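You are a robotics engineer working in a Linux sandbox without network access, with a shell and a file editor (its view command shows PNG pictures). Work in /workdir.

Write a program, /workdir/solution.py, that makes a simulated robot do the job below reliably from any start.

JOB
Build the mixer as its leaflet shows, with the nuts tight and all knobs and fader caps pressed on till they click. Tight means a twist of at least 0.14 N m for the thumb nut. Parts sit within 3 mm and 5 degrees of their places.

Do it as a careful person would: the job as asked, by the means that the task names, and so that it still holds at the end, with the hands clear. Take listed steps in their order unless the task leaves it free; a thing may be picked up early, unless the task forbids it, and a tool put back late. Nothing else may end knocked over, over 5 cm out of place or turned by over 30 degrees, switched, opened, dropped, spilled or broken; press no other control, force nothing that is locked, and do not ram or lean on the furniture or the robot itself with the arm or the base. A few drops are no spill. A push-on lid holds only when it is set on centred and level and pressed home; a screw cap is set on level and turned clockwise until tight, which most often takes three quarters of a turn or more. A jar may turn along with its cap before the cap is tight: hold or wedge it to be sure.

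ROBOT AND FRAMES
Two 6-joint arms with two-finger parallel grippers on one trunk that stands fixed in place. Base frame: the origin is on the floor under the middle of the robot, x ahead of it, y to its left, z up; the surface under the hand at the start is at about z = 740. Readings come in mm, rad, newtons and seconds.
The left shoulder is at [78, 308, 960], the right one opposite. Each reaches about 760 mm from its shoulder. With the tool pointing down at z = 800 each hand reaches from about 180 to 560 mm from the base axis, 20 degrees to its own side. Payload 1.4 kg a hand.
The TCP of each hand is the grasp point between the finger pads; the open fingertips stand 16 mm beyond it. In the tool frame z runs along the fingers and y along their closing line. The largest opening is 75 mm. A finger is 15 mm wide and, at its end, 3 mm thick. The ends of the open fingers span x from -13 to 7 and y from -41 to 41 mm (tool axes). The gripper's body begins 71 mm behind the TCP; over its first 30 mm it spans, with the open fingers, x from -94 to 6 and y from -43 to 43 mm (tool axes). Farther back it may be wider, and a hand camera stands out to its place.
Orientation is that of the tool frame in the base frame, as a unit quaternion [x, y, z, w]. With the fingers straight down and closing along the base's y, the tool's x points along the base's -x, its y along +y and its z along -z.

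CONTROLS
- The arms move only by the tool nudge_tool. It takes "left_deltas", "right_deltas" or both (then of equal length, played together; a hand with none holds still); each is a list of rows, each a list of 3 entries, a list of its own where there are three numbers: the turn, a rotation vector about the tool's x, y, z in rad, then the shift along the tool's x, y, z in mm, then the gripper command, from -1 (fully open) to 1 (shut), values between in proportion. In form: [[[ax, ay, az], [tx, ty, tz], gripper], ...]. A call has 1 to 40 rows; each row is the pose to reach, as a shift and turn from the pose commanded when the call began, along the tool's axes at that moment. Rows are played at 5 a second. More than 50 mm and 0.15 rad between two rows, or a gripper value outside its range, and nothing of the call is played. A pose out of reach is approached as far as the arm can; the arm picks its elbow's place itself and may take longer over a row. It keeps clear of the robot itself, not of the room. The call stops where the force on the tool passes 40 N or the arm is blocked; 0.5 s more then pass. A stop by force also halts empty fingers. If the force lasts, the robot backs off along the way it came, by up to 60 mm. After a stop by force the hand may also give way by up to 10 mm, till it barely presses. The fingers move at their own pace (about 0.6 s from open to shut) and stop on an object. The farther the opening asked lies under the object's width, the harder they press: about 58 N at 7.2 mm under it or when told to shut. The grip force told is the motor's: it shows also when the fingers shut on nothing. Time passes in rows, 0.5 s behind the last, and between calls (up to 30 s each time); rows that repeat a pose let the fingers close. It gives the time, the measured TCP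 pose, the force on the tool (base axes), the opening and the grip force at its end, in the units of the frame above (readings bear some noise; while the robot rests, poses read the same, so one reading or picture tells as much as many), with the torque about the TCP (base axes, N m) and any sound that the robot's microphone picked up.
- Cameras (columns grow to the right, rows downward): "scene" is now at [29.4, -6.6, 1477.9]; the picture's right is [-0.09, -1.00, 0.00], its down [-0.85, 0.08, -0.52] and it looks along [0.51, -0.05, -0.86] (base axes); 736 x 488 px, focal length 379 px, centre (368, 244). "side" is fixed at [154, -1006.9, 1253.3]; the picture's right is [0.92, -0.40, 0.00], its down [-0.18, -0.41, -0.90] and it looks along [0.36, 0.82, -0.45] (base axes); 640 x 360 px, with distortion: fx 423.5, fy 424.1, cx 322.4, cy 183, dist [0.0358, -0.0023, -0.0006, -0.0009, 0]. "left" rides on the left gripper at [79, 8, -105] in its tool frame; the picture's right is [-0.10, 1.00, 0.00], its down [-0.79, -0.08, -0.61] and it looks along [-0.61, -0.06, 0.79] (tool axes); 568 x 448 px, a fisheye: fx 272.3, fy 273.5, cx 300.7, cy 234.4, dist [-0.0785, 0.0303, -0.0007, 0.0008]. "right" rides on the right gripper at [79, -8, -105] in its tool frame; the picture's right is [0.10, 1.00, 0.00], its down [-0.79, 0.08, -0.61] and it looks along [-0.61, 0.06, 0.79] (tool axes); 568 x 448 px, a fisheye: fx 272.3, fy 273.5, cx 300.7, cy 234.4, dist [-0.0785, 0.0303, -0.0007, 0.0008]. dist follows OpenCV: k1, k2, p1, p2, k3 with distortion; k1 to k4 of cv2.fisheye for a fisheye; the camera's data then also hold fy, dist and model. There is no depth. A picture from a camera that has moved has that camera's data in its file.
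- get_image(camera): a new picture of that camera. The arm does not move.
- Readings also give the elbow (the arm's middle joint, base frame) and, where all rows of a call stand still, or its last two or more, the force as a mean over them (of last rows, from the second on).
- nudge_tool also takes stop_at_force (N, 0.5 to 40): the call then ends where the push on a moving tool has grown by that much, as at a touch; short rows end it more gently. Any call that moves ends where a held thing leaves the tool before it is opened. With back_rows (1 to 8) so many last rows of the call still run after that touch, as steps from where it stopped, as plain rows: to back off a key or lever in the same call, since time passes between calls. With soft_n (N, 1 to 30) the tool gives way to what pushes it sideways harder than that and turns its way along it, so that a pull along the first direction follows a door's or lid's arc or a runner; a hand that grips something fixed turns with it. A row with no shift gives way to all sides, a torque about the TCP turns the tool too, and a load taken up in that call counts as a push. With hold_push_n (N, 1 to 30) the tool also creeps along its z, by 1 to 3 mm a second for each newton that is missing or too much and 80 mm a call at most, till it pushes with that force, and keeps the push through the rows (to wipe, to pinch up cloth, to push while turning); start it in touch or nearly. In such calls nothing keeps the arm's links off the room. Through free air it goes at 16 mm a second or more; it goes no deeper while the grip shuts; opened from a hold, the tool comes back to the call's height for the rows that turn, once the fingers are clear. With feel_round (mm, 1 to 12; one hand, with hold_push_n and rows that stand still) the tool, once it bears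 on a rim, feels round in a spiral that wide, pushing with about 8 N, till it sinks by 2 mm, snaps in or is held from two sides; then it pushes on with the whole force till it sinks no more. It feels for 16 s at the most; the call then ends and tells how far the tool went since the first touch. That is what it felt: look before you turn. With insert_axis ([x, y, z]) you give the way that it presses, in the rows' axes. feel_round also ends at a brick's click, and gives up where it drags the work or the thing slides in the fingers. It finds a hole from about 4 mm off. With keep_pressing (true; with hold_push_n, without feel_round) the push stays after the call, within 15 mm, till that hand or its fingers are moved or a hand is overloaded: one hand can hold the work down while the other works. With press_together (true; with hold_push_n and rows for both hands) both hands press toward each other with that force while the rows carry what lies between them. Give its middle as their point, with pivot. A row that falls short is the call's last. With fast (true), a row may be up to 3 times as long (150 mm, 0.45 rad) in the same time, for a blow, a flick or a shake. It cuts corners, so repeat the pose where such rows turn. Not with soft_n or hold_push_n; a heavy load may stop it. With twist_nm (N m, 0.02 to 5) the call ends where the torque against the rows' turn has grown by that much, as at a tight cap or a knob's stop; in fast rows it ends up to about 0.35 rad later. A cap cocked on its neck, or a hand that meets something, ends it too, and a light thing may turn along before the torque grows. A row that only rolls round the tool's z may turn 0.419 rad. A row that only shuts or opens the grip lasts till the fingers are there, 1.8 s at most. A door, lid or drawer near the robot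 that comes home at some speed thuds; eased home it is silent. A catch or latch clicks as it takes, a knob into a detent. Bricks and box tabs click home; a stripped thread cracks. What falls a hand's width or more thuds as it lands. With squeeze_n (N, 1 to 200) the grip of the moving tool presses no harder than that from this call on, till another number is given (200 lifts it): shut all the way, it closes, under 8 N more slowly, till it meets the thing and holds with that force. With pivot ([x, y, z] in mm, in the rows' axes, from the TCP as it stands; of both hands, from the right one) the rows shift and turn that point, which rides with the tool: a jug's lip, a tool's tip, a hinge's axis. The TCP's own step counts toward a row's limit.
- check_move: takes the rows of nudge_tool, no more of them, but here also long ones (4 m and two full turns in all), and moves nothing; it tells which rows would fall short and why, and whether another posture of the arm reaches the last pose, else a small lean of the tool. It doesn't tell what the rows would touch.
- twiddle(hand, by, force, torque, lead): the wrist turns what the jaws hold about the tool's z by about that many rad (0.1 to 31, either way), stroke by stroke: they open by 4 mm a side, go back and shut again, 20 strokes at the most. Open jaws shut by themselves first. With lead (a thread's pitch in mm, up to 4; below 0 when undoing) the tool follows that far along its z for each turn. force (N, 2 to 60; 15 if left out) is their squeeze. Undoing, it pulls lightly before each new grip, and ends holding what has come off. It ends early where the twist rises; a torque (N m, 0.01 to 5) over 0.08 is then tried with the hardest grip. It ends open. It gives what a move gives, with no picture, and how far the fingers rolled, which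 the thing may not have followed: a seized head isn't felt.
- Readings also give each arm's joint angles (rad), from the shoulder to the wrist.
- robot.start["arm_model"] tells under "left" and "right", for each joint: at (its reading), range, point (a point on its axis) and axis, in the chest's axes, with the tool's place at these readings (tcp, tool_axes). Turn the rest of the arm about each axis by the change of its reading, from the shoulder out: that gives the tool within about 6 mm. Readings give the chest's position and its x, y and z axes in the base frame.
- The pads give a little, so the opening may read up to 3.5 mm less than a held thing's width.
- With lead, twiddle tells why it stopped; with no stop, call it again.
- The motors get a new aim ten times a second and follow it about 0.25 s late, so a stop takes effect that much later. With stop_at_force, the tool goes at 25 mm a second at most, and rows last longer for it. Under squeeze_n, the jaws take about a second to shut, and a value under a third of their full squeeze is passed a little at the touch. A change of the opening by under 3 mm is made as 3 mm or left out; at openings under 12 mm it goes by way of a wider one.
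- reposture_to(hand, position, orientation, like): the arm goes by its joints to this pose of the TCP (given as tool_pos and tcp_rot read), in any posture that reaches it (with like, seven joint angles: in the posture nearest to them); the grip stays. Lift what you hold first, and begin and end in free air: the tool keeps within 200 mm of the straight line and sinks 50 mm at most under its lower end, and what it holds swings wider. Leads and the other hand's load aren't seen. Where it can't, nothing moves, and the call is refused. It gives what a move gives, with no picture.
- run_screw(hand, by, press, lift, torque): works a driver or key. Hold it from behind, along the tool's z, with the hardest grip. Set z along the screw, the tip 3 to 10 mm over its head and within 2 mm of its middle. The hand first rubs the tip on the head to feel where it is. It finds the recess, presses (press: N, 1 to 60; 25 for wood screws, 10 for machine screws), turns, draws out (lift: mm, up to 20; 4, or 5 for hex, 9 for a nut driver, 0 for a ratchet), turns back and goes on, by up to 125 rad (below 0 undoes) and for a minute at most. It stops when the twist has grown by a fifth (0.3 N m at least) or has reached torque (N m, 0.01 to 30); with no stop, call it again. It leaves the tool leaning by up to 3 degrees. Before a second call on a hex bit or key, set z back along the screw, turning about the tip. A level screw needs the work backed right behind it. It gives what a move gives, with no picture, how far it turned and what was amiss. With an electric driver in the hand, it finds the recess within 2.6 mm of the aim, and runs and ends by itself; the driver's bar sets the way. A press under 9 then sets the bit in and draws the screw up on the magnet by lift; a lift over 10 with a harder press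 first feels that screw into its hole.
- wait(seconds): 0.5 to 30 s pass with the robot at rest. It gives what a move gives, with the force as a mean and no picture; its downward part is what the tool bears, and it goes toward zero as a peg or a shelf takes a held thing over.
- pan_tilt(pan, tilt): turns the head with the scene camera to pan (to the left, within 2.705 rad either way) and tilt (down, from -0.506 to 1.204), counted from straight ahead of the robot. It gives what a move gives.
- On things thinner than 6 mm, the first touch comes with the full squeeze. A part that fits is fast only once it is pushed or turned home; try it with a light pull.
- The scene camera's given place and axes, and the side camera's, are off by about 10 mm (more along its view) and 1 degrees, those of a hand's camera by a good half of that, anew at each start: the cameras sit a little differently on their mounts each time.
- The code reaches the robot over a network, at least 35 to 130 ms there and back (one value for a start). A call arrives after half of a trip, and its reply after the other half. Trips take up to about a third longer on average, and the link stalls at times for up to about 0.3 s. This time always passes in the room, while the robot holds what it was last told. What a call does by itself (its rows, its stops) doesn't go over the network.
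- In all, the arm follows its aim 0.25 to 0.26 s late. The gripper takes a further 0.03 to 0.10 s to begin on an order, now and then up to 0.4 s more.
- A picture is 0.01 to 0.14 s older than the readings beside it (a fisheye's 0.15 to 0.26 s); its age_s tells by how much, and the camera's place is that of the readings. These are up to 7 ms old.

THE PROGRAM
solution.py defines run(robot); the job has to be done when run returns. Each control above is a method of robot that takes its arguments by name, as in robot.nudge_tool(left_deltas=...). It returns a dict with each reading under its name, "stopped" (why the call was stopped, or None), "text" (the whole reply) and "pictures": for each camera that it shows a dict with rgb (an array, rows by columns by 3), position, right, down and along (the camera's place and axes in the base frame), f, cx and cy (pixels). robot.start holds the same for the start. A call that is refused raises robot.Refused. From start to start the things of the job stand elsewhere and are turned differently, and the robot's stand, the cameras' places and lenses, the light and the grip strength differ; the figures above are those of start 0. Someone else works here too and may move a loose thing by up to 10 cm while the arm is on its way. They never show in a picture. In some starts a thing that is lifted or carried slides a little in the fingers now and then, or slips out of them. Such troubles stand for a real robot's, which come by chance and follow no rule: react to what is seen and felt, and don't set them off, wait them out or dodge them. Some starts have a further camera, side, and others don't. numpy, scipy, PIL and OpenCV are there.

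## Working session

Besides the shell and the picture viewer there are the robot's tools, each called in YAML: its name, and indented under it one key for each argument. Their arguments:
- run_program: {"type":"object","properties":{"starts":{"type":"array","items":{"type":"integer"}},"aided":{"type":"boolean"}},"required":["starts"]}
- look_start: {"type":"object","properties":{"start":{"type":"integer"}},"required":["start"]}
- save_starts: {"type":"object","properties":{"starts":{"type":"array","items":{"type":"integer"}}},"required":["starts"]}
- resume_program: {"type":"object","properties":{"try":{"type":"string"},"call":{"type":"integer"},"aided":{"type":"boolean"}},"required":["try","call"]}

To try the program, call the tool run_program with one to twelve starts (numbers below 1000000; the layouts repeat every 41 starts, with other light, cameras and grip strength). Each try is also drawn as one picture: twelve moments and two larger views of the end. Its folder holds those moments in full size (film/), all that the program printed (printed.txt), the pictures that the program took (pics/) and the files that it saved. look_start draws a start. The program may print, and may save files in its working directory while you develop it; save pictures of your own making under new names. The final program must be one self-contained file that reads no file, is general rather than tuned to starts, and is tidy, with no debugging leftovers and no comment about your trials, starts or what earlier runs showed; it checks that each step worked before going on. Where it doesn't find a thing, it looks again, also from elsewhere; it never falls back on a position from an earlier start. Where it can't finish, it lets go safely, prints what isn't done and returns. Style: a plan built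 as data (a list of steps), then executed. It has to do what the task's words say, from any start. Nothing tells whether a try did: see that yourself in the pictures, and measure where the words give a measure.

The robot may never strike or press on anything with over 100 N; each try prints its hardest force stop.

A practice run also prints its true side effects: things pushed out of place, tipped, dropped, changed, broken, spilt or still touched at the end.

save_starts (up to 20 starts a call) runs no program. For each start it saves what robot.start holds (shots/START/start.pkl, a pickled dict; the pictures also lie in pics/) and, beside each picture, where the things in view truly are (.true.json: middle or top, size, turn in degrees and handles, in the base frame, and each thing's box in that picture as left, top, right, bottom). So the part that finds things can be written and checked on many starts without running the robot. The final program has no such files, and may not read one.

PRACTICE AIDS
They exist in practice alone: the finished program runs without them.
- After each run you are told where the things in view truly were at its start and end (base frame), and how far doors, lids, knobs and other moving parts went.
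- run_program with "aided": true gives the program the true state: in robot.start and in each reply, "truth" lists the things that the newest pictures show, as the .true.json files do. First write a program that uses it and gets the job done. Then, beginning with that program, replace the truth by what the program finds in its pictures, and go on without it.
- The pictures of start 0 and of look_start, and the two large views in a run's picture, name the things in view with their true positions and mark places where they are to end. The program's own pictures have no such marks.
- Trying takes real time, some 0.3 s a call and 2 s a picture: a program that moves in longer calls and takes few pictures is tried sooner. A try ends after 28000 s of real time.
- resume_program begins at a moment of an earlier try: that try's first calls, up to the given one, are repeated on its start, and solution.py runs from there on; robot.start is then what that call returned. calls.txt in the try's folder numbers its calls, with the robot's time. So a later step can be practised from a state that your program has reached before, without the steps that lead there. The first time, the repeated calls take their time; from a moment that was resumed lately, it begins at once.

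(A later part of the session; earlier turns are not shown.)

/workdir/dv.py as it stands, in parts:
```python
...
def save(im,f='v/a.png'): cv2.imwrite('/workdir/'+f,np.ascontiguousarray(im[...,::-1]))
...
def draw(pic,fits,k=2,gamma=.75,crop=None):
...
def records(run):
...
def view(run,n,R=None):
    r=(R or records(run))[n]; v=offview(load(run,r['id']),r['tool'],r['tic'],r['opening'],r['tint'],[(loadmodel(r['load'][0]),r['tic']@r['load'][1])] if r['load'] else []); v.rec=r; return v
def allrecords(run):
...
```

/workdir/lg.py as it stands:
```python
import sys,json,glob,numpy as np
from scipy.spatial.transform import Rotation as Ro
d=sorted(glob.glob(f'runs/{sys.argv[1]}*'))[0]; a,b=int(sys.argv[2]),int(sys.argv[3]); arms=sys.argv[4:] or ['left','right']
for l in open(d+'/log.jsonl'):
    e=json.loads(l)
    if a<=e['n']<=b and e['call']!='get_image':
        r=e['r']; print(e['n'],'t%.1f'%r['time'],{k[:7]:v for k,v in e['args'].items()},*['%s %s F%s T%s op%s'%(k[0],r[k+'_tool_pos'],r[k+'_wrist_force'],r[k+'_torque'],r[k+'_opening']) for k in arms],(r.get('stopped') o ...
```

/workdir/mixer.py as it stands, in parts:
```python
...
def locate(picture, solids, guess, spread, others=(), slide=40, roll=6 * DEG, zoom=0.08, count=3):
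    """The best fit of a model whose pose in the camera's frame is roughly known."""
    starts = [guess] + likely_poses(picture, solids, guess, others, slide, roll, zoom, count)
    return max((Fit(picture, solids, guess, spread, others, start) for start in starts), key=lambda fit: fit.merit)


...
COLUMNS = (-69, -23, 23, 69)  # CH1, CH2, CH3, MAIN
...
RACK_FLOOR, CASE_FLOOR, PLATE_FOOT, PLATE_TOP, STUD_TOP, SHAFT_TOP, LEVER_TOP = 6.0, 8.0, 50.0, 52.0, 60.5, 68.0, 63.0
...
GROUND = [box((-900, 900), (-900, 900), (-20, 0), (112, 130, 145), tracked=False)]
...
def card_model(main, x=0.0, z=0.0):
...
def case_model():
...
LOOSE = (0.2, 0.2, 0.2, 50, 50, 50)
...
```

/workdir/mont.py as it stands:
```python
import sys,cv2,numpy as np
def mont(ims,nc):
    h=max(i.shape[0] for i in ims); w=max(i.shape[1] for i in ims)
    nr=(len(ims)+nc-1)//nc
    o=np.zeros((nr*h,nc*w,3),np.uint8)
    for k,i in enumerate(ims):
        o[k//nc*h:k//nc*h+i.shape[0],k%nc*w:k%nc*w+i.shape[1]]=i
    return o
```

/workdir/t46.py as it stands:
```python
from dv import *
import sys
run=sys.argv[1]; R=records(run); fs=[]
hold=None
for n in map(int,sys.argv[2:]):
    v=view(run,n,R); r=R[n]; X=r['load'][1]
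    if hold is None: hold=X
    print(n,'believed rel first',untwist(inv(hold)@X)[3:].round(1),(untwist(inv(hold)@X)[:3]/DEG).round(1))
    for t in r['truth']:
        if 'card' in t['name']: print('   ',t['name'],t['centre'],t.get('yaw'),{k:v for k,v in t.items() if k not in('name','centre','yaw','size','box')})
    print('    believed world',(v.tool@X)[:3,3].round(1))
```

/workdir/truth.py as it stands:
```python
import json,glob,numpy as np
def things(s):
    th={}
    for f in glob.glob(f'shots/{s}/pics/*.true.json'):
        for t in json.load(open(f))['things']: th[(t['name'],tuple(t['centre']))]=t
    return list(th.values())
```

```bash
cd /workdir; grep -n "" runs/037_start11/out.txt | cut -c1-190 | awk '/STEP card of channel 2/{f=1} f' | head -50; python3 t46.py 037_start11 $(python3 -c "
from dv import *
R=records('037_start11'); print(*[n for n in R if R[n]['load'] and n>162][:8])")
```

```text
40:STEP card of channel 2 #162 t255
41:    see rack l #164 q0.81 1065  jump [-0.1 -0.1] res [-0.8 -0.1  0.9] [0.1 0.1 0. ]
42:    see rack l #168 q0.82 1132  jump [ 0.1 -0.3] res [-0.3 -0.7  1.3] [ 0.   0.1 -0.1]
43:[162-168] hover L(op26.0) rack (-22.0,-20.3,44.9;90.0) 44 -> (582.8,222.8,741.3;-95.5)
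44:    see case l #174 q0.62 1360  jump [-0.1 -0. ] res [-1.1 -0.   1. ] [-0.1  0.4  0. ]
45:[172-178] hover RAISED Trouble('the case is not where it was')
46:[172-178] slide_in RAISED Trouble('the case is not where it was')
47:card of channel 2: the case is not where it was
48:    see rack l #181 q0.82 899  jump [-0.1 -0.2] res [-0.5 -0.7  0.7] [-0.   0.1  0.1]
49:    see rack l #183 q0.82 972  jump [ 0.1 -0.2] res [ 0.4 -0.1  0.9] [ 0.2 -0.  -0. ]
50:[179-183] hover L(op9.1) rack (-22.0,0.0,6.0;0.0) 42 0.80 -> (583.6,222.9,740.9;-95.3)
51:    see rack l #188 q0.83 903  jump [ 0.1 -0. ] res [0.3 0.1 1. ] [ 0.1 -0.1  0. ]
52:    see rack l #190 q0.83 977  jump [ 0.1 -0.2] res [ 0.3 -0.1  0.4] [ 0.2 -0.   0. ]
53:    see rack l #193 q0.82 991  jump [0.2 0. ] res [0.5 0.2 1. ] [ 0. -0.  0.]
54:[186-193] hover L(op9.1) rack (-22.0,0.0,6.0;0.0) 42 0.80 -> (584.1,223.0,741.0;-95.3)
55:[179-198] slide_in L(op26.0) rack (-22.0,0.0,6.0;0.0) -> 
56:[178-198] put_back L(op26.0) -> 
57:[178-199] free_hands -> 
58:    see case r #221 q0.79 1180  jump [-0.1  1. ] res [-0.1  0.9  1.6] [-0.2  0.2 -0.1]
59:    see case r #221 q0.83 1001  jump [-0.1  0.2] res [-1.1 -0.3  1.7] [-0.2  0.3 -0.1]
60:    see case r #221 q0.76 908  jump [ 0.1 -0.5] res [ 1.1 -0.7  1.4] [ 0.1 -0.  -0.1]
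61:    see case r #221 q0.78 697  jump [-0.1 -0.4] res [ 0.  -0.4  1.1] [ 0.2 -0.  -0. ]
62:    see case r #221 q0.74 682  jump [-0.4 -0.6] res [-0.5 -1.7  0.1] [ 0.1 -0.1 -0.1]
63:    see case l #221 q0.71 972  jump [-0.6  0.1] res [-2.4  0.5  1.9] [0.4 0.3 0.3]
64:    see case l #221 q0.71 1164  jump [-0.1 -0. ] res [-1.5 -0.3  1.1] [ 0.3  0.3 -0. ]
65:    see rack l #221 q0.71 579  jump [1.2 0.4] res [6.5 0.6 0.2] [ 0.  -0.4  0.1]
66:    see rack l #221 q0.71 653  jump [ 0.6 -0.1] res [ 5.2 -0.5  0.9] [-0.1 -0.4  0. ]
67:    see rack l #221 q0.72 675  jump [ 0.5 -0.1] res [ 4.2  0.2 -0.5] [ 0.2 -0.3  0.2]
68:    see rack l #221 q0.72 470  jump [ 0.3 -0.1] res [ 2.5  1.  -1.3] [ 0.2 -0.2  0.3]
69:    see rack r #221 q0.76 449  jump [0.4 0.4] res [1.3 0.4 2.7] [0.2 0.4 0. ]
70:    see rack r #221 q0.74 476  jump [0.3 0.2] res [ 2.1 -0.4  0.9] [ 0.3  0.3 -0. ]
71:    see plate r #221 q0.96 283  jump [-0.2 -0.1] res [-2.4 -0.5  0.8] [-0.   0.4  0.1]
72:    see plate r #221 q0.90 190  jump [ 0.1 -0.1] res [ 0.4 -1.  -2.3] [-0.  -0.1 -0.1]
73:    see plate r #221 q0.92 204  jump [-0.1 -0.3] res [ 0.4 -1.8 -1.8] [ 0.1 -0.4  0.1]
74:    see plate r #221 q0.99 207  jump [0.  0.1] res [-0.7  0.6  0.5] [-0.2  0.1 -0.1]
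75:    see plate r #221 q0.93 224  jump [-0.   0.1] res [-1.2  0.7  1.4] [-0.2  0.4  0. ]
76:SURVEY #221 case(426.7,-25.2,740.0;-91.9) rack(586.4,223.4,740.0;-95.0) plate(604.9,-405.6,740.0;-78.6) red(450,161) red(368,179) nut(410,206) nut(429,-214) red(452,308) cap(376,-212) bla
77:    see rack l #223 q0.76 1046  jump [ 0.7 -0.1] res [2.1 1.  0.3] [ 0.2  0.1 -0. ]
78:    see rack l #227 q0.79 1131  jump [ 0.7 -0.2] res [ 1.9 -0.   1.1] [ 0.2 -0.  -0.1]
79:    see rack l #230 q0.79 1129  jump [ 0.6 -0.2] res [1.5 0.  0.6] [0.2 0.  0. ]
80:[221-230] hover L(op26.0) rack (-22.0,-20.3,44.9;90.0) 44 -> (589.8,223.0,740.6;-95.2)
81:    see case l #236 q0.61 1368  jump [ 0.2 -0.1] res [0.1 0.1 0.9] [-0.1  0.3  0.2]
82:[234-239] hover RAISED Trouble('the case is not where it was')
83:[234-239] slide_in RAISED Trouble('the case is not where it was')
84:card of channel 2: the case is not where it was
85:    see rack l #242 q0.81 903  jump [ 0.3 -0.3] res [ 0.4 -0.6  0.4] [ 0.   0.1 -0.1]
86:    see rack l #246 q0.83 1014  jump [0.3 0.1] res [0.7 0.6 0.3] [0.1 0.  0. ]
87:    see rack l #250 q0.83 1006  jump [0.3 0.1] res [0.7 0.4 1. ] [ 0.1  0.  -0. ]
88:    see rack l #252 q0.81 1009  jump [0.2 0.1] res [0.6 0.4 0.9] [ 0.1 -0.   0. ]
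89:[240-252] hover L(op9.1) rack (-22.0,0.0,6.0;0.0) 42 0.80 -> (590.0,223.2,740.9;-95.3)
174 believed rel first [-0. -0. -0.] [-0.  0.  0.]
    channel card [436.0, 44.0, 778.0] -92.0 {'tilt': 0, 'foot_top_z': [748.0, 808.0]}
    channel card [583.0, 157.0, 776.0] -95.0 {'tilt': 0, 'foot_top_z': [746.0, 806.0]}
    channel card [434.0, -3.0, 858.0] -92.0 {'tilt': 1, 'foot_top_z': [828.0, 889.0]}
    main card [587.0, 201.0, 776.0] -95.0 {'tilt': 0, 'foot_top_z': [746.0, 806.0]}
    believed world [427.4  -3.2 828.8]
178 believed rel first [-0.2 -0.5  2.1] [-1.   0.7  0.1]
    channel card [436.0, 44.0, 778.0] -92.0 {'tilt': 0, 'foot_top_z': [748.0, 808.0]}
    channel card [583.0, 157.0, 776.0] -95.0 {'tilt': 0, 'foot_top_z': [746.0, 806.0]}
    channel card [435.0, -1.0, 818.0] -92.0 {'tilt': 1, 'foot_top_z': [786.0, 849.0]}
    main card [587.0, 201.0, 776.0] -95.0 {'tilt': 0, 'foot_top_z': [746.0, 806.0]}
    believed world [428.   -1.6 789.8]
181 believed rel first [-0.2 -0.5  2.1] [-1.   0.7  0.1]
    channel card [436.0, 44.0, 778.0] -92.0 {'tilt': 0, 'foot_top_z': [748.0, 808.0]}
    channel card [583.0, 157.0, 776.0] -95.0 {'tilt': 0, 'foot_top_z': [746.0, 806.0]}
    channel card [593.0, 246.0, 859.0] -95.0 {'tilt': 1, 'foot_top_z': [828.0, 891.0]}
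    main card [587.0, 201.0, 776.0] -95.0 {'tilt': 0, 'foot_top_z': [746.0, 806.0]}
    believed world [585.4 245.1 833.5]
183 believed rel first [-0.4  1.9 -1.8] [-1.5  0.3  0.2]
    channel card [436.0, 44.0, 778.0] -92.0 {'tilt': 0, 'foot_top_z': [748.0, 808.0]}
    channel card [583.0, 157.0, 776.0] -95.0 {'tilt': 0, 'foot_top_z': [746.0, 806.0]}
    channel card [589.0, 245.0, 818.0] -95.0 {'tilt': 1, 'foot_top_z': [787.0, 849.0]}
    main card [587.0, 201.0, 776.0] -95.0 {'tilt': 0, 'foot_top_z': [746.0, 806.0]}
    believed world [585.1 244.8 788.5]
188 believed rel first [-0.2  0.2 -1.3] [-2.4  0.5  0.1]
    channel card [436.0, 44.0, 778.0] -92.0 {'tilt': 0, 'foot_top_z': [748.0, 808.0]}
    channel card [583.0, 157.0, 776.0] -95.0 {'tilt': 0, 'foot_top_z': [746.0, 806.0]}
    channel card [591.0, 245.0, 858.0] -95.0 {'tilt': 1, 'foot_top_z': [827.0, 889.0]}
    main card [587.0, 201.0, 776.0] -95.0 {'tilt': 0, 'foot_top_z': [746.0, 806.0]}
    believed world [586.3 244.2 828.9]
190 believed rel first [-0.3  1.4 -2.1] [-2.4  0.2  0.2]
    channel card [436.0, 44.0, 778.0] -92.0 {'tilt': 0, 'foot_top_z': [748.0, 808.0]}
    channel card [583.0, 157.0, 776.0] -95.0 {'tilt': 0, 'foot_top_z': [746.0, 806.0]}
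    channel card [590.0, 245.0, 819.0] -95.0 {'tilt': 1, 'foot_top_z': [789.0, 850.0]}
    main card [587.0, 201.0, 776.0] -95.0 {'tilt': 0, 'foot_top_z': [746.0, 806.0]}
    believed world [585.9 244.2 789.3]
193 believed rel first [-0.  -0.1 -1.4] [-3.1  0.3  0. ]
    channel card [436.0, 44.0, 778.0] -92.0 {'tilt': 0, 'foot_top_z': [748.0, 808.0]}
    channel card [583.0, 157.0, 776.0] -95.0 {'tilt': 0, 'foot_top_z': [746.0, 806.0]}
    channel card [591.0, 245.0, 817.0] -95.0 {'tilt': 0, 'foot_top_z': [787.0, 847.0]}
    main card [587.0, 201.0, 776.0] -95.0 {'tilt': 0, 'foot_top_z': [746.0, 806.0]}
    believed world [586.  244.5 787.8]
236 believed rel first [-0. -0. -0.] [-0.  0.  0.]
    channel card [436.0, 44.0, 778.0] -92.0 {'tilt': 0, 'foot_top_z': [748.0, 808.0]}
    channel card [590.0, 157.0, 776.0] -95.0 {'tilt': 0, 'foot_top_z': [746.0, 806.0]}
    channel card [430.0, -2.0, 858.0] -93.0 {'tilt': 0, 'foot_top_z': [828.0, 888.0]}
    main card [594.0, 201.0, 776.0] -95.0 {'tilt': 0, 'foot_top_z': [746.0, 806.0]}
    believed world [426.3  -1.9 828.9]
```

```bash
cd /workdir; grep -n "" runs/037_start8/out.txt | cut -c1-190 | awk '/STEP card of channel 2/{f=1} f' | head -30; python3 lg.py 037_start8 226 231 left; python3 - <<'E'
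from dv import *
A=allrecords('037_start8')
for r in A:
    if 225<r['n']<262:
        print(r['n'],r['name'],[(t['centre'],t['yaw'],t['tilt'],t['foot_top_z']) for t in r['truth'] if 'card' in t['name'] and t['centre'][1]>250])
E
```

```text
90:STEP card of channel 2 #220 t332
91:    see rack l #222 q0.85 1045  jump [ 0.2 -0.2] res [ 0.1 -0.6  0.7] [-0.   0.2 -0.1]
92:    see rack l #226 q0.86 1123  jump [ 0.3 -0.1] res [ 0.5 -0.2  0.3] [ 0.1  0.1 -0. ]
93:[220-226] hover L(op26.2) rack (-22.0,-20.3,44.9;90.0) 44 -> (532.3,377.9,740.3;-90.3)
94:    #229 stopped in row 7 (left hand): the held thing left the tool; the commanded pose is now the measured one
95:card of channel 2: the card slipped out of the left hand
96:[229-233] free_hands -> 
97:    see case r #255 q0.71 819  jump [-0.1 -0.3] res [-0.5  1.2  2.2] [ 0.5  0.1 -0. ]
98:    see case r #255 q0.79 1158  jump [0.2 0.3] res [-0.1  0.2  1.8] [-0.2  0.3 -0. ]
99:    see case r #255 q0.76 1067  jump [-0.  -0.1] res [-1.8 -1.2  2.1] [-0.1  0.5 -0.1]
100:    see case l #255 q0.73 899  jump [-0.2  0.4] res [0.2 1.4 0.8] [-0.1  0.1  0.2]
101:    see case l #255 q0.71 1090  jump [-0.2  0.1] res [-1.9  1.2  2. ] [0.1 0.3 0.1]
102:    see rack l #255 q0.80 547  jump [-0.1 -0.4] res [ 0.  -0.8  1.4] [ 0.1 -0.1 -0. ]
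103:    see rack l #255 q0.80 328  jump [-0.4  0.2] res [-1.4 -0.1  2.5] [-0.1 -0.2 -0.3]
104:    see rack l #255 q0.75 690  jump [ 0.1 -0.1] res [-0.5 -1.4  1. ] [-0.2  0.3  0. ]
105:    see rack l #255 q0.78 563  jump [-0.1 -0. ] res [-1.5  0.3  1.6] [0.1 0.2 0.2]
106:    see rack l #255 q0.81 533  jump [-0.1 -0.1] res [-1.4 -0.1  1. ] [0.4 0.3 0.3]
107:    see rack l #255 q0.77 466  jump [-0.3 -0. ] res [-2.8  0.2  0.8] [0.4 0.1 0.2]
108:    see rack l #255 q0.79 423  jump [-0.3 -0.1] res [-1.8 -0.4  1.4] [0.3 0.2 0.1]
109:    see plate r #255 q0.94 241  jump [ 0. -0.] res [-1.8 -2.1 -0.8] [-0.2  0.3 -0.2]
110:    see plate r #255 q0.94 220  jump [0.1 0. ] res [ 0.8 -0.8 -0.9] [-0.  -0.1  0. ]
111:    see plate r #255 q0.94 240  jump [ 0. -0.] res [ 1.1 -0.2 -0.4] [ 0.  -0.2 -0. ]
112:    see plate r #255 q0.98 262  jump [-0.  0.] res [-1.3  0.8  0.1] [-0.   0.3  0. ]
113:    see plate r #255 q0.94 188  jump [-0.3 -0.2] res [-2.8  1.1  0.8] [0.  0.7 0.2]
114:    see plate r #255 q1.00 299  jump [0.2 0.2] res [-2.2  1.1 -0.1] [0.2 0.6 0.1]
115:SURVEY #255 case(407.9,7.7,740.0;-87.0) rack(530.6,377.5,740.0;-90.2) plate(634.1,-277.1,740.0;-168.8) cap(426,-188) nut(418,265) yellow(371,240) nut(421,-288) nut(368,-193) nut(317,199)
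116:    see rack l #257 q0.77 846  jump [0.1 0.1] res [0.3 0.8 0.6] [0.1 0.  0.1]
117:    see rack l #261 q0.75 934  jump [ 0.2 -0.1] res [0.4 0.1 0.8] [0.2 0.2 0. ]
118:[255-261] hover L(op26.0) rack (66.0,-20.3,44.9;90.0) 44 -> (531.3,377.6,740.8;-90.1)
119:    see case l #267 q0.66 1369  jump [0.1 0.1] res [-0.2  0.2  0.9] [-0.1  0.2  0. ]
227 t342.1 {'left_de': 9, 'stop_at': 20} l [529.4, 381.0, 788.1] F[1.1, 0.4, 1.6] T[0.01, 0.04, -0.01] op26.2 
228 t343.4 {'left_de': 3, 'squeeze': 200} l [529.4, 380.5, 787.8] F[1.2, 0.5, 1.6] T[-0.02, 0.03, -0.01] op9.2 
229 t345.7 {'left_de': 7} l [528.2, 381.4, 849.9] F[2.4, 1.4, -1.1] T[0.02, 0.03, 0.02] op0.0 stopped in row 7 (left hand): the held thing left the tool; 
230 t346.9 {'left_de': 3} l [528.3, 379.5, 849.5] F[-3.1, 0.1, -1.2] T[0.0, -0.01, -0.05] op0.0 
231 t348.2 {'left_de': 3, 'squeeze': 200} l [529.8, 378.9, 850.4] F[-2.8, -0.2, 0.2] T[0.02, 0.02, 0.02] op12.9 
226 left [([543.0, 292.0, 776.0], -92.0, 0, [746.0, 806.0]), ([547.0, 379.0, 776.0], -92.0, 0, [746.0, 806.0]), ([545.0, 336.0, 776.0], -92.0, 0, [746.0, 806.0])]
235 left [([543.0, 291.0, 776.0], -92.0, 0, [746.0, 806.0]), ([546.0, 411.0, 770.0], -2.0, 90, [762.0, 779.0]), ([545.0, 335.0, 776.0], -92.0, 0, [746.0, 806.0])]
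236 right [([543.0, 291.0, 776.0], -92.0, 0, [746.0, 806.0]), ([546.0, 411.0, 770.0], -2.0, 90, [762.0, 779.0]), ([545.0, 335.0, 776.0], -92.0, 0, [746.0, 806.0])]
238 left [([543.0, 291.0, 776.0], -92.0, 0, [746.0, 806.0]), ([546.0, 411.0, 770.0], -2.0, 90, [762.0, 779.0]), ([545.0, 335.0, 776.0], -92.0, 0, [746.0, 806.0])]
239 right [([543.0, 291.0, 776.0], -92.0, 0, [746.0, 806.0]), ([546.0, 411.0, 770.0], -2.0, 90, [762.0, 779.0]), ([545.0, 335.0, 776.0], -92.0, 0, [746.0, 806.0])]
241 left [([543.0, 291.0, 776.0], -92.0, 0, [746.0, 806.0]), ([546.0, 411.0, 770.0], -2.0, 90, [762.0, 779.0]), ([545.0, 335.0, 776.0], -92.0, 0, [746.0, 806.0])]
242 right [([543.0, 291.0, 776.0], -92.0, 0, [746.0, 806.0]), ([546.0, 411.0, 770.0], -2.0, 90, [762.0, 779.0]), ([545.0, 335.0, 776.0], -92.0, 0, [746.0, 806.0])]
244 left [([543.0, 291.0, 776.0], -92.0, 0, [746.0, 806.0]), ([546.0, 411.0, 770.0], -2.0, 90, [762.0, 779.0]), ([545.0, 335.0, 776.0], -92.0, 0, [746.0, 806.0])]
245 right [([543.0, 291.0, 776.0], -92.0, 0, [746.0, 806.0]), ([546.0, 411.0, 770.0], -2.0, 90, [762.0, 779.0]), ([545.0, 335.0, 776.0], -92.0, 0, [746.0, 806.0])]
247 left [([543.0, 291.0, 776.0], -92.0, 0, [746.0, 806.0]), ([546.0, 411.0, 770.0], -2.0, 90, [762.0, 779.0]), ([545.0, 335.0, 776.0], -92.0, 0, [746.0, 806.0])]
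248 right [([543.0, 291.0, 776.0], -92.0, 0, [746.0, 806.0]), ([546.0, 411.0, 770.0], -2.0, 90, [762.0, 779.0]), ([545.0, 335.0, 776.0], -92.0, 0, [746.0, 806.0])]
250 left [([543.0, 291.0, 776.0], -92.0, 0, [746.0, 806.0]), ([546.0, 411.0, 770.0], -2.0, 90, [762.0, 779.0]), ([545.0, 335.0, 776.0], -92.0, 0, [746.0, 806.0])]
251 right [([543.0, 291.0, 776.0], -92.0, 0, [746.0, 806.0]), ([546.0, 411.0, 770.0], -2.0, 90, [762.0, 779.0]), ([545.0, 335.0, 776.0], -92.0, 0, [746.0, 806.0])]
253 left [([543.0, 291.0, 776.0], -92.0, 0, [746.0, 806.0]), ([546.0, 411.0, 770.0], -2.0, 90, [762.0, 779.0]), ([545.0, 335.0, 776.0], -92.0, 0, [746.0, 806.0])]
254 right [([543.0, 291.0, 776.0], -92.0, 0, [746.0, 806.0]), ([546.0, 411.0, 770.0], -2.0, 90, [762.0, 779.0]), ([545.0, 335.0, 776.0], -92.0, 0, [746.0, 806.0])]
257 left [([543.0, 291.0, 776.0], -92.0, 0, [746.0, 806.0]), ([546.0, 411.0, 770.0], -2.0, 90, [762.0, 779.0]), ([545.0, 335.0, 776.0], -92.0, 0, [746.0, 806.0])]
261 left [([543.0, 291.0, 776.0], -92.0, 0, [746.0, 806.0]), ([546.0, 411.0, 770.0], -2.0, 90, [762.0, 779.0]), ([545.0, 335.0, 776.0], -92.0, 0, [746.0, 806.0])]
```

```bash
cd /workdir; for d in runs/0*; do if [ -f $d/out.txt ]; then echo "$d steps=$(grep -c '^STEP' $d/out.txt) picks=$(grep -c '\] pick' $d/out.txt) $(grep -h 'slipped out' $d/out.txt | grep -v RAISED | tr '\n' ';' | cut -c1-200)"; fi; done; grep -l "left the tool" runs/*/calls.txt runs/*/printed.txt runs/*/log.jsonl 2>/dev/null
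```

```text
runs/019_start10 steps=0 picks=3 
runs/019_start17 steps=0 picks=7 
runs/019_start4 steps=0 picks=5 
runs/019_start7 steps=0 picks=1 
runs/020_start10 steps=0 picks=5 
runs/020_start17 steps=0 picks=7 
runs/020_start4 steps=0 picks=6 
runs/020_start7 steps=0 picks=5 
runs/021_start17 steps=0 picks=1 
runs/022_start17 steps=0 picks=0 
runs/023_start17 steps=0 picks=2 
runs/024_start17 steps=0 picks=0 
runs/025_start17 steps=0 picks=4 
runs/026_start17 steps=0 picks=1 
runs/027_start17 steps=0 picks=1 
runs/028_start17 steps=0 picks=4 
runs/029_start17 steps=14 picks=13 
runs/030_start1 steps=9 picks=12 faceplate: the plate slipped out of the right hand;
runs/030_start10 steps=1 picks=0 
runs/030_start12 steps=22 picks=23 
runs/030_start13 steps=22 picks=27 
runs/030_start16 steps=10 picks=11 
runs/030_start2 steps=22 picks=24 
runs/030_start4 steps=22 picks=23 
runs/030_start7 steps=9 picks=11 
runs/031_start0 steps=1 picks=5 
runs/031_start10 steps=1 picks=8 
runs/031_start24 steps=1 picks=10 
runs/033_start10 steps=1 picks=5 
runs/033_start24 steps=1 picks=3 
runs/034_start10 steps=1 picks=5 
runs/034_start24 steps=1 picks=2 
runs/035_start3 steps=22 picks=23 
runs/035_start41 steps=1 picks=4 
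runs/035_start42 steps=22 picks=22 
runs/035_start48 steps=22 picks=20 
runs/035_start5 steps=22 picks=22 
runs/035_start51 steps=22 picks=20 
runs/035_start57 steps=22 picks=23 
runs/035_start65 steps=22 picks=18 
runs/036_start17 steps=0 picks=0 
runs/037_start11 steps=3 picks=7 
runs/037_start17 steps=21 picks=22 
runs/037_start41 steps=22 picks=23 
runs/037_start6 steps=3 picks=10 
runs/037_start8 steps=4 picks=7 card of channel 2: the card slipped out of the left hand;
runs/037_start9 steps=22 picks=24 
runs/019_start10/log.jsonl
runs/026_start17/log.jsonl
runs/030_start1/log.jsonl
runs/033_start24/log.jsonl
runs/035_start3/log.jsonl
runs/037_start8/log.jsonl
```

```bash
cd /workdir; for d in 019_start10 026_start17 030_start1 033_start24 035_start3; do echo == $d; grep -n -B4 -A3 "left the tool" runs/$d/out.txt | grep -v " see " | cut -c1-170 | head -12; done; cat src/i_parts.py
```

```text
== 019_start10
10-[35-42] pick cap(422,74) T(l,12,w24,tilt0) -> 
11-[42-49] set_down L(op37.2) (445.0,235.0,740.0;-90.0) -> cap(445,235)
12-[55-56] close_on L(op17.5) nut 14.50 22 -> 
13-[49-57] pick nut(466,180) T(l,3,w19,tilt0) -> 
14:    #58 stopped in row 6 (left hand): the held thing left the tool; the commanded pose is now the measured one
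15-[57-58] set_down RAISED Trouble('the left arm was stopped on its way')
16-Traceback (most recent call last):
17-  File "/workdir/hx.py", line 98, in quiet
== 026_start17
1:    #1 stopped in row 4 (right hand): the held thing left the tool; the commanded pose is now the measured one
2-[0-1] pick RAISED Trouble('the right arm was stopped on its way')
3-[0-1] fetch RAISED Trouble('the right arm was stopped on its way')
4-Traceback (most recent call last):
== 030_start1
71-[197-201] hover R(op28.0) plate (111.0,-30.8,21.0;0.0) 36 1.50 28 -> (540.3,-284.5,740.2;-98.4)
72-[197-206] take_plate R(op10.2) (111.0,-30.8,21.0;0.0) (541.5,-286.4,740.0;-98.6) 88.00 -> 
74:    #208 stopped in row 4 (right hand): the held thing left the tool; the commanded pose is now the measured one
75-[196-208] lay_plate RAISED Trouble('the plate slipped out of the right hand')
76-faceplate: the plate slipped out of the right hand
77-[208-213] free_hands -> 
== 033_start24
46-    8 #99 d275.6 | l lag [ 1. -1.  4.] trim [ 1. -2. -1.] F [ 6. -2. -5.] Fu -1 T[-0.04 -0.01  0.03] | r lag [26. -2. 10.] trim [-0.  0. -1.] F [-14.   2.  16.] Fu -2 
47-    12 #100 d273.0 | l lag [ 0. -2.  4.] trim [ 1. -2. -1.] F [ 5. -2. -4.] Fu -2 T[-0.05  0.05  0.03] | r lag [25.  1. 11.] trim [-0.  0. -1.] F [-18.  -2.  17.] Fu -
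48-    16 #101 d270.7 | l lag [ 2. -3.  4.] trim [ 1. -2. -1.] F [ 3. -2. -7.] Fu -3 T[-0.06  0.01  0.05] | r lag [33.  8. 13.] trim [-0.  0. -1.] F [-16.  -4.  24.] Fu 1
49-    20 #102 d269.0 | l lag [ 3. -4.  4.] trim [ 1. -2. -1.] F [ 2. -0. -6.] Fu -2 T[-0.14 -0.06  0.  ] | r lag [34. 17. 13.] trim [-0.  0. -1.] F [-15.  -8.  21.] Fu 1
50:    #103 stopped in row 6 (right hand): the held thing left the tool; the commanded pose is now the measured one
51-    24 #103 d271.3 | l lag [0. 0. 0.] trim [ 1. -2. -1.] F [ 2.  0. -0.] Fu -2 T[-0.06  0.11 -0.03] | r lag [0. 0. 0.] trim [-0.  0. -1.] F [-3. -1.  0.] Fu 1 T[-0.02 
== 035_start3
165-[527-532] hover R(op32.9) case (114.1,76.8,73.7;-165.0) 22 1.50 32 -> (429.6,44.9,739.6;-87.9)
166-    #561 stopped in row 21 (right hand): the torque grew by the amount asked; the commanded pose is now the measured one
167:    #563 stopped in row 12 (right hand): the held thing left the tool; the commanded pose is now the measured one
168-    #565 stopped in row 3 (right hand): the torque grew by the amount asked; the commanded pose is now the measured one
169-    #567 stopped in row 4 (right hand): the torque grew by the amount asked; the commanded pose is now the measured one
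# ---------------------------------------------------------------- nuts, knobs and caps

HANDOVER = shift(0, -68, PLATE_TOP)  # a free spot on the faceplate that both hands reach
# Where a part is tried on its pin, ahead and aside of where the camera puts the pin, likeliest first.
SEARCH = [(0, 0)] + sorted(((1.2 * (i + j % 2 / 2), 1.0 * j) for i in range(-3, 4) for j in range(-2, 3)),
                           key=lambda offset: np.hypot(offset[0], 1.4 * offset[1]))[:19]
TIGHTENING = (0.22, 0.3)  # N m, at the nut's first stop and at the one that confirms it


class Assembly(Handling):
    """Puts the small parts on the closed mixer."""

    def fetch(self, seat):
        """Takes a part in a grip that suits its seat, by way of the hand-over spot if need be; gives the arm."""
        self.place_case()
        for _ in range(4):
            part, transfer = self.planner.fitting(seat)
            if np.isfinite(transfer.cost):
                self.pick(part, transfer)
                return transfer.arm
            spot = self.bench.place("case") @ HANDOVER
            options = [(part, self.planner.transfer(part, spot)) for part in self.bench.parts if part.kind == seat.kind]
            part, transfer = min(options, key=lambda option: option[1].cost)
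            if np.isfinite(transfer.cost):
                self.pick(part, transfer)
                self.set_down(transfer.arm, spot)
            else:
                self.draw_in(max((part for part, _ in options), key=lambda part: part.weight))
        raise Trouble(f"the {seat.kind} part is out of reach")

    def touch(self, arm, goal, case):
        """Lowers a hand through a goal until its part bears lightly on something, and takes a look.

        Gives the view, the case's pose in it, and the part's pose in the case's frame.
        """
        arm.drop_to(shift(z=4) @ goal)
        for depth in (7, 13):
            arm.move(shift(z=-depth) @ goal, step=2.1, rest=2)
            if gap_between(goal, arm.pose)[5] > 2.5 - depth:
                break
        view = View(arm)
        seen = view.camera @ locate(view.picture, self.bench.model("case") + GROUND, inv(view.camera) @ case,
                                    (0.005, 0.005, 0.01, 2, 2, 1.5), [view.fingers, *view.held], 8, 0, 0, 1).pose
        return view, seen, inv(seen) @ view.tool @ arm.load.pose

    def thread(self, arm, seat):
        """Slips the part in a hand over its pin; gives the case's pose.

        A first touch beside the hole tells how high the part sits in the fingers, which the camera alone cannot.
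        """
        case, pin = self.hover(arm, "case", seat.top, 12, 2.0), seat.top[:3, 3]
        across, make_up = (seat.top @ inv(arm.load.pose))[:3, 1] * [1, 1, 0], np.zeros(3)
        for _ in range(4):
            view, seen, part = self.touch(arm, case @ shift(*4.5 * across + make_up) @ seat.top @ inv(arm.load.pose), case)
            astray = (part[:3, 3] - pin) @ across - 4.5
            make_up -= 0.65 * astray * across
            if abs(astray) < 1.8:
                break
        if abs(astray) > 1.8 or abs(part[2, 3] - pin[2]) > 7:
            raise Trouble(f"the {seat.kind} part does not meet its pin")
        sight = part[:3, 3] + 8 * UP - (inv(seen) @ view.camera)[:3, 3]
        self.refit(view, "case", seen, inv(view.tool) @ seen @ shift(*sight * (pin[2] - part[2, 3]) / sight[2]) @ part)
        goal, levels = seat.top @ inv(arm.load.pose), [0.0]
        for ahead, aside in SEARCH:
            wanted = ahead * np.cross(across, UP) + aside * across
            off = self.touch(arm, case @ shift(*wanted + make_up) @ goal, case)[2][:3, 3] - pin
            if off[2] < np.median(levels) - (1.15 if seat.kind == "nut" else 4):
                if norm(off[:2]) < 3.5:
                    return case
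                break
            levels.append(off[2])
            make_up += 0.7 * np.clip(wanted - off, -2, 2) * [1, 1, 0]
        raise Trouble(f"the {seat.kind} part does not go over its pin")

    def height_on_pin(self, view, case, seat):
        """How far over its seat a picture shows a part, or None. case: the case's pose in the camera's frame."""
        home = case @ seat.home
        others = [view.fingers, (self.bench.model("case", without=seat) + GROUND, case)]
        fits = [Fit(view.picture, PART_MODELS[seat.kind], home, (0.005, 0.005, 0.02, 0.5, 0.5, 8), others, home @ shift(z=z),
                    (4, 3, 2, 2), 2.0) for z in (0, 3, 6)]
        fit = max(fits, key=lambda fit: fit.quality)
        return (inv(home) @ fit.pose)[2, 3] if fit.quality > 0.45 and view.is_coloured_like(seat.kind, fit.pose) else None

    def leave_on_pin(self, arm, seat):
        """Lets go of a part that is on its pin, and looks whether it has stayed there."""
        self.let_go(arm, arm.opening + 13, 85)
        self.bench.fitted.append(seat)
        if self.height_on_pin(*self.look_at_case(arm), seat) is None:
            if all(self.height_on_pin(*self.look_at_case(other, anew=True), seat) is None for other in self.rig.arms):
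                self.bench.fitted.remove(seat)
                raise Trouble(f"the {seat.kind} part has not stayed on its pin")

    def press(self, arm, goal, clicks):
        """Presses down beyond a goal, harder and harder, until the count of clicks has grown."""
        for depth in range(8, 52, 4):
            if self.rig.clicks > clicks or arm.force[2] > 33 or gap_between(goal, arm.pose)[5] < -7:
                break
            if arm.move(shift(z=-depth) @ goal, step=2.1, rest=2)["stopped"]:
                break
        return self.rig.clicks > clicks

    def fit_knob(self, seat):
        """Puts a knob or a fader cap on its pin and presses it on until it clicks."""
        if seat not in self.bench.fitted:
            arm = self.fetch(seat)
            clicks = self.rig.clicks
            case = self.thread(arm, seat)
            seat.fast = self.press(arm, case @ seat.home @ inv(arm.load.pose), clicks)
            self.leave_on_pin(arm, seat)
        if not seat.fast:
            top = seat.home @ shift(z=max(solid.corners[:, 2].max() for solid in PART_MODELS[seat.kind]))
            arm, hold = self.planner.poke(top)
            self.park(self.rig.other(arm))
            goal = self.hover(arm, "case", top @ hold, 16, 1.0, 0) @ top @ hold
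            seat.fast = self.press(arm, goal, self.rig.clicks)
            self.let_go(arm, 0)
        if not seat.fast:
            raise Trouble(f"the {seat.kind} part does not click")

    def fit_nut(self, seat):
        """Starts a thumb nut on its stud, runs it down and tightens it."""
        if seat not in self.bench.fitted:
            arm = self.fetch(seat)
            home = self.thread(arm, seat) @ seat.home
            poses = home @ shift(z=-2) @ turned(np.arange(0, -2.5, -0.13)) @ inv(home) @ arm.pose
            relief = self.bench.obstacles()
            relief[norm(GRID - home[:2, 3], axis=-1) < 16] = PLATE_TOP
            free = (ease(poses, arm.side) > 0) & (clearance(poses, arm.opening + 13, relief) > 0)
            arm.move(*shift(z=-4) @ poses[:max(np.logical_and.accumulate(free).sum(), 1)], twist_nm=0.3)
            self.leave_on_pin(arm, seat)
        self.screw_down(seat)

    def screw_down(self, seat):
        """Turns a nut stroke by stroke until the twist has risen twice running, and looks whether it is down."""
        arm, hold, angle = self.planner.stroke(seat)
        holds = seat.home @ shift(z=1.5) @ turned(np.linspace(0, -angle, int(angle / 0.135) + 2)) @ hold
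        self.park(self.rig.other(arm))
        case = self.hover(arm, "case", holds[0], 22, 1.5, 32)
        arm.lower(case @ holds[0])
        stops = 0
        for _ in range(int(20 * np.pi / angle)):
            aims = [arm.aim_for(T) for T in case @ holds]
            reached = int(np.argmin([norm(gap_between(arm.aim, aim)[:3]) for aim in aims]))
            back = [arm.aim] * 2 + aims[reached::-1] + aims[:1]
            self.rig.play({arm: back + aims[:1] * 2}, [32] * len(back) + [0] * 2, squeeze_n=200)
            if not 14 < arm.opening < 22:
                raise Trouble("the fingers missed the nut")
            reply = self.rig.play({arm: aims + aims[-1:]}, twist_nm=TIGHTENING[stops])
            stops = stops + 1 if "torque grew" in (reply["stopped"] or "") else 0
            if stops == len(TIGHTENING):
                break
        self.let_go(arm, 32, 85)
        height = self.height_on_pin(*self.look_at_case(arm), seat)
        seat.fast = stops == len(TIGHTENING) and height is not None and height < 2.5
        if not seat.fast:
            raise Trouble("the nut is not tight")

    def inspect(self):
        """Looks the finished mixer over with both hands and takes them out of the way."""
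        unseen = list(self.bench.fitted)
        for arm in self.rig.arms:
            view, case = self.look_at_case(arm, anew=True)
            heights = {seat: self.height_on_pin(view, case, seat) for seat in unseen}
            unseen = [seat for seat, height in heights.items() if height is None or height > 3.5]
            self.park(arm)
        if unseen:
            raise Trouble("not seen in place: " + ", ".join(seat.kind for seat in unseen))

    def free_hands(self):
        """Puts down whatever the hands hold and parks them."""
        for arm in self.rig.arms:
            if arm.load:
                self.put_back(arm)
            elif arm.pose[2, 3] < TABLE + CRUISE - 15:
                self.let_go(arm, max(arm.width, min(arm.opening + 13, FULL_OPENING)))
        for arm in self.rig.arms:
            self.park(arm)

    def put_back(self, arm):
        bench, load = self.bench, arm.load
        arm.relax()
        if load.kind == "card":
            self.slide_in(arm, "rack", shift(RACK_SLOTS[load.origin], 0, RACK_FLOOR))
            bench.racked.add(load.origin)
        elif load.kind == "plate":
            now, place = levelled(arm.pose @ load.pose), bench.place("plate")
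            height = OVER_CASE if now[2, 3] > TABLE + 8 else 0.0
            now[2, 3] = TABLE
            paths = [glide(now, place, turn) for turn in turns_between(now, place)]
            self.carry_plate(arm, max(paths, key=lambda path: min(ease(path @ inv(load.pose), arm.side).min(), 0)), height)
            self.leave_plate(arm, place)
        else:
            arm.rise(95)
            self.set_down(arm, self.planner.spot_for(arm))
```

```bash
cd /workdir; cat > t47.py <<'E'
from dv import *
ims=[]
for run,n in (('037_start11',174),('037_start6',203)):
    R=records(run); v=view(run,n,R); r=R[n]
    m=case_model()+card_model(False,COLUMNS[0],CASE_FLOOR)
    f=locate(v.picture,m+GROUND,inv(v.camera)@r['things']['case'],LOOSE,[v.fingers,*v.held],20)
    print(f.quality,len(f.outline))
    o=f.outline
    print([(k,int((o.owner==k).sum()),round(f.found[o.owner==k].mean(),2)) for k in np.unique(o.owner) if (o.owner==k).sum()>12])
    ims.append(draw(v.picture,[f],k=2.5,gamma=.6)[280:])
save(np.vstack(ims))
E
python3 t47.py
```

```text
0.6183823529411765 1360
[(np.int64(0), 98, np.float64(0.73)), (np.int64(1), 201, np.float64(0.64)), (np.int64(2), 89, np.float64(0.99)), (np.int64(3), 65, np.float64(0.62)), (np.int64(8), 15, np.float64(0.4)), (np.int64(10), 33, np.float64(0.61)), (np.int64(11), 15, np.float64(0.6)), (np.int64(12), 25, np.float64(0.56)), (np.int64(13), 48, np.float64(0.4)), (np.int64(14), 16, np.float64(0.5)), (np.int64(15), 24, np.float64(0.75)), (np.int64(16), 89, np.float64(0.47)), (np.int64(17), 82, np.float64(0.99)), (np.int64(18), 60, np.float64(0.83)), (np.int64(19), 33, np.float64(0.67)), (np.int64(20), 16, np.float64(0.69)), (np.int64(21), 24, np.float64(0.42)), (np.int64(23), 15, np.float64(0.4)), (np.int64(25), 33, np.float64(0.97)), (np.int64(26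), 15, np.float64(0.33)), (np.int64(27), 24, np.float64(0.54)), (np.int64(28), 47, np.float64(0.36)), (np.int64(30), 23, np.float64(0.43)), (np.int64(39), 49, np.float64(0.41)), (np.int64(40), 15, np.float64(0.47)), (np.int64(42), 18, np.float64(0.56)), (np.int64(43), 14, np.float64(0.43)), (np.int64(44), 23, np.float64(0.52)), (np.int64(45), 19, np.float64(0.58)), (np.int64(46), 45, np.float64(0.2)), (np.int64(47), 15, np.float64(0.47))]
0.6943866943866944 1443
[(np.int64(0), 99, np.float64(0.51)), (np.int64(1), 206, np.float64(0.53)), (np.int64(2), 95, np.float64(0.89)), (np.int64(3), 73, np.float64(0.96)), (np.int64(5), 14, np.float64(0.5)), (np.int64(7), 53, np.float64(0.94)), (np.int64(8), 18, np.float64(0.5)), (np.int64(10), 35, np.float64(0.69)), (np.int64(11), 19, np.float64(0.42)), (np.int64(13), 49, np.float64(0.67)), (np.int64(14), 18, np.float64(0.89)), (np.int64(15), 24, np.float64(0.79)), (np.int64(16), 66, np.float64(0.59)), (np.int64(17), 83, np.float64(0.99)), (np.int64(18), 58, np.float64(0.93)), (np.int64(19), 36, np.float64(0.72)), (np.int64(20), 19, np.float64(0.84)), (np.int64(21), 26, np.float64(0.58)), (np.int64(23), 16, np.float64(0.62)), (np.int64(25), 35, np.float64(0.97)), (np.int64(26), 15, np.float64(0.47)), (np.int64(27), 21, np.float64(0.81)), (np.int64(28), 48, np.float64(0.65)), (np.int64(30), 24, np.float64(0.5)), (np.int64(32), 13, np.float64(0.54)), (np.int64(39), 56, np.float64(0.46)), (np.int64(40), 17, np.float64(0.47)), (np.int64(42), 16, np.float64(0.56)), (np.int64(43), 17, np.float64(0.47)), (np.int64(44), 26, np.float64(0.58)), (np.int64(45), 20, np.float64(0.7)), (np.int64(46), 51, np.float64(0.8)), (np.int64(47), 18, np.float64(0.78))]
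```

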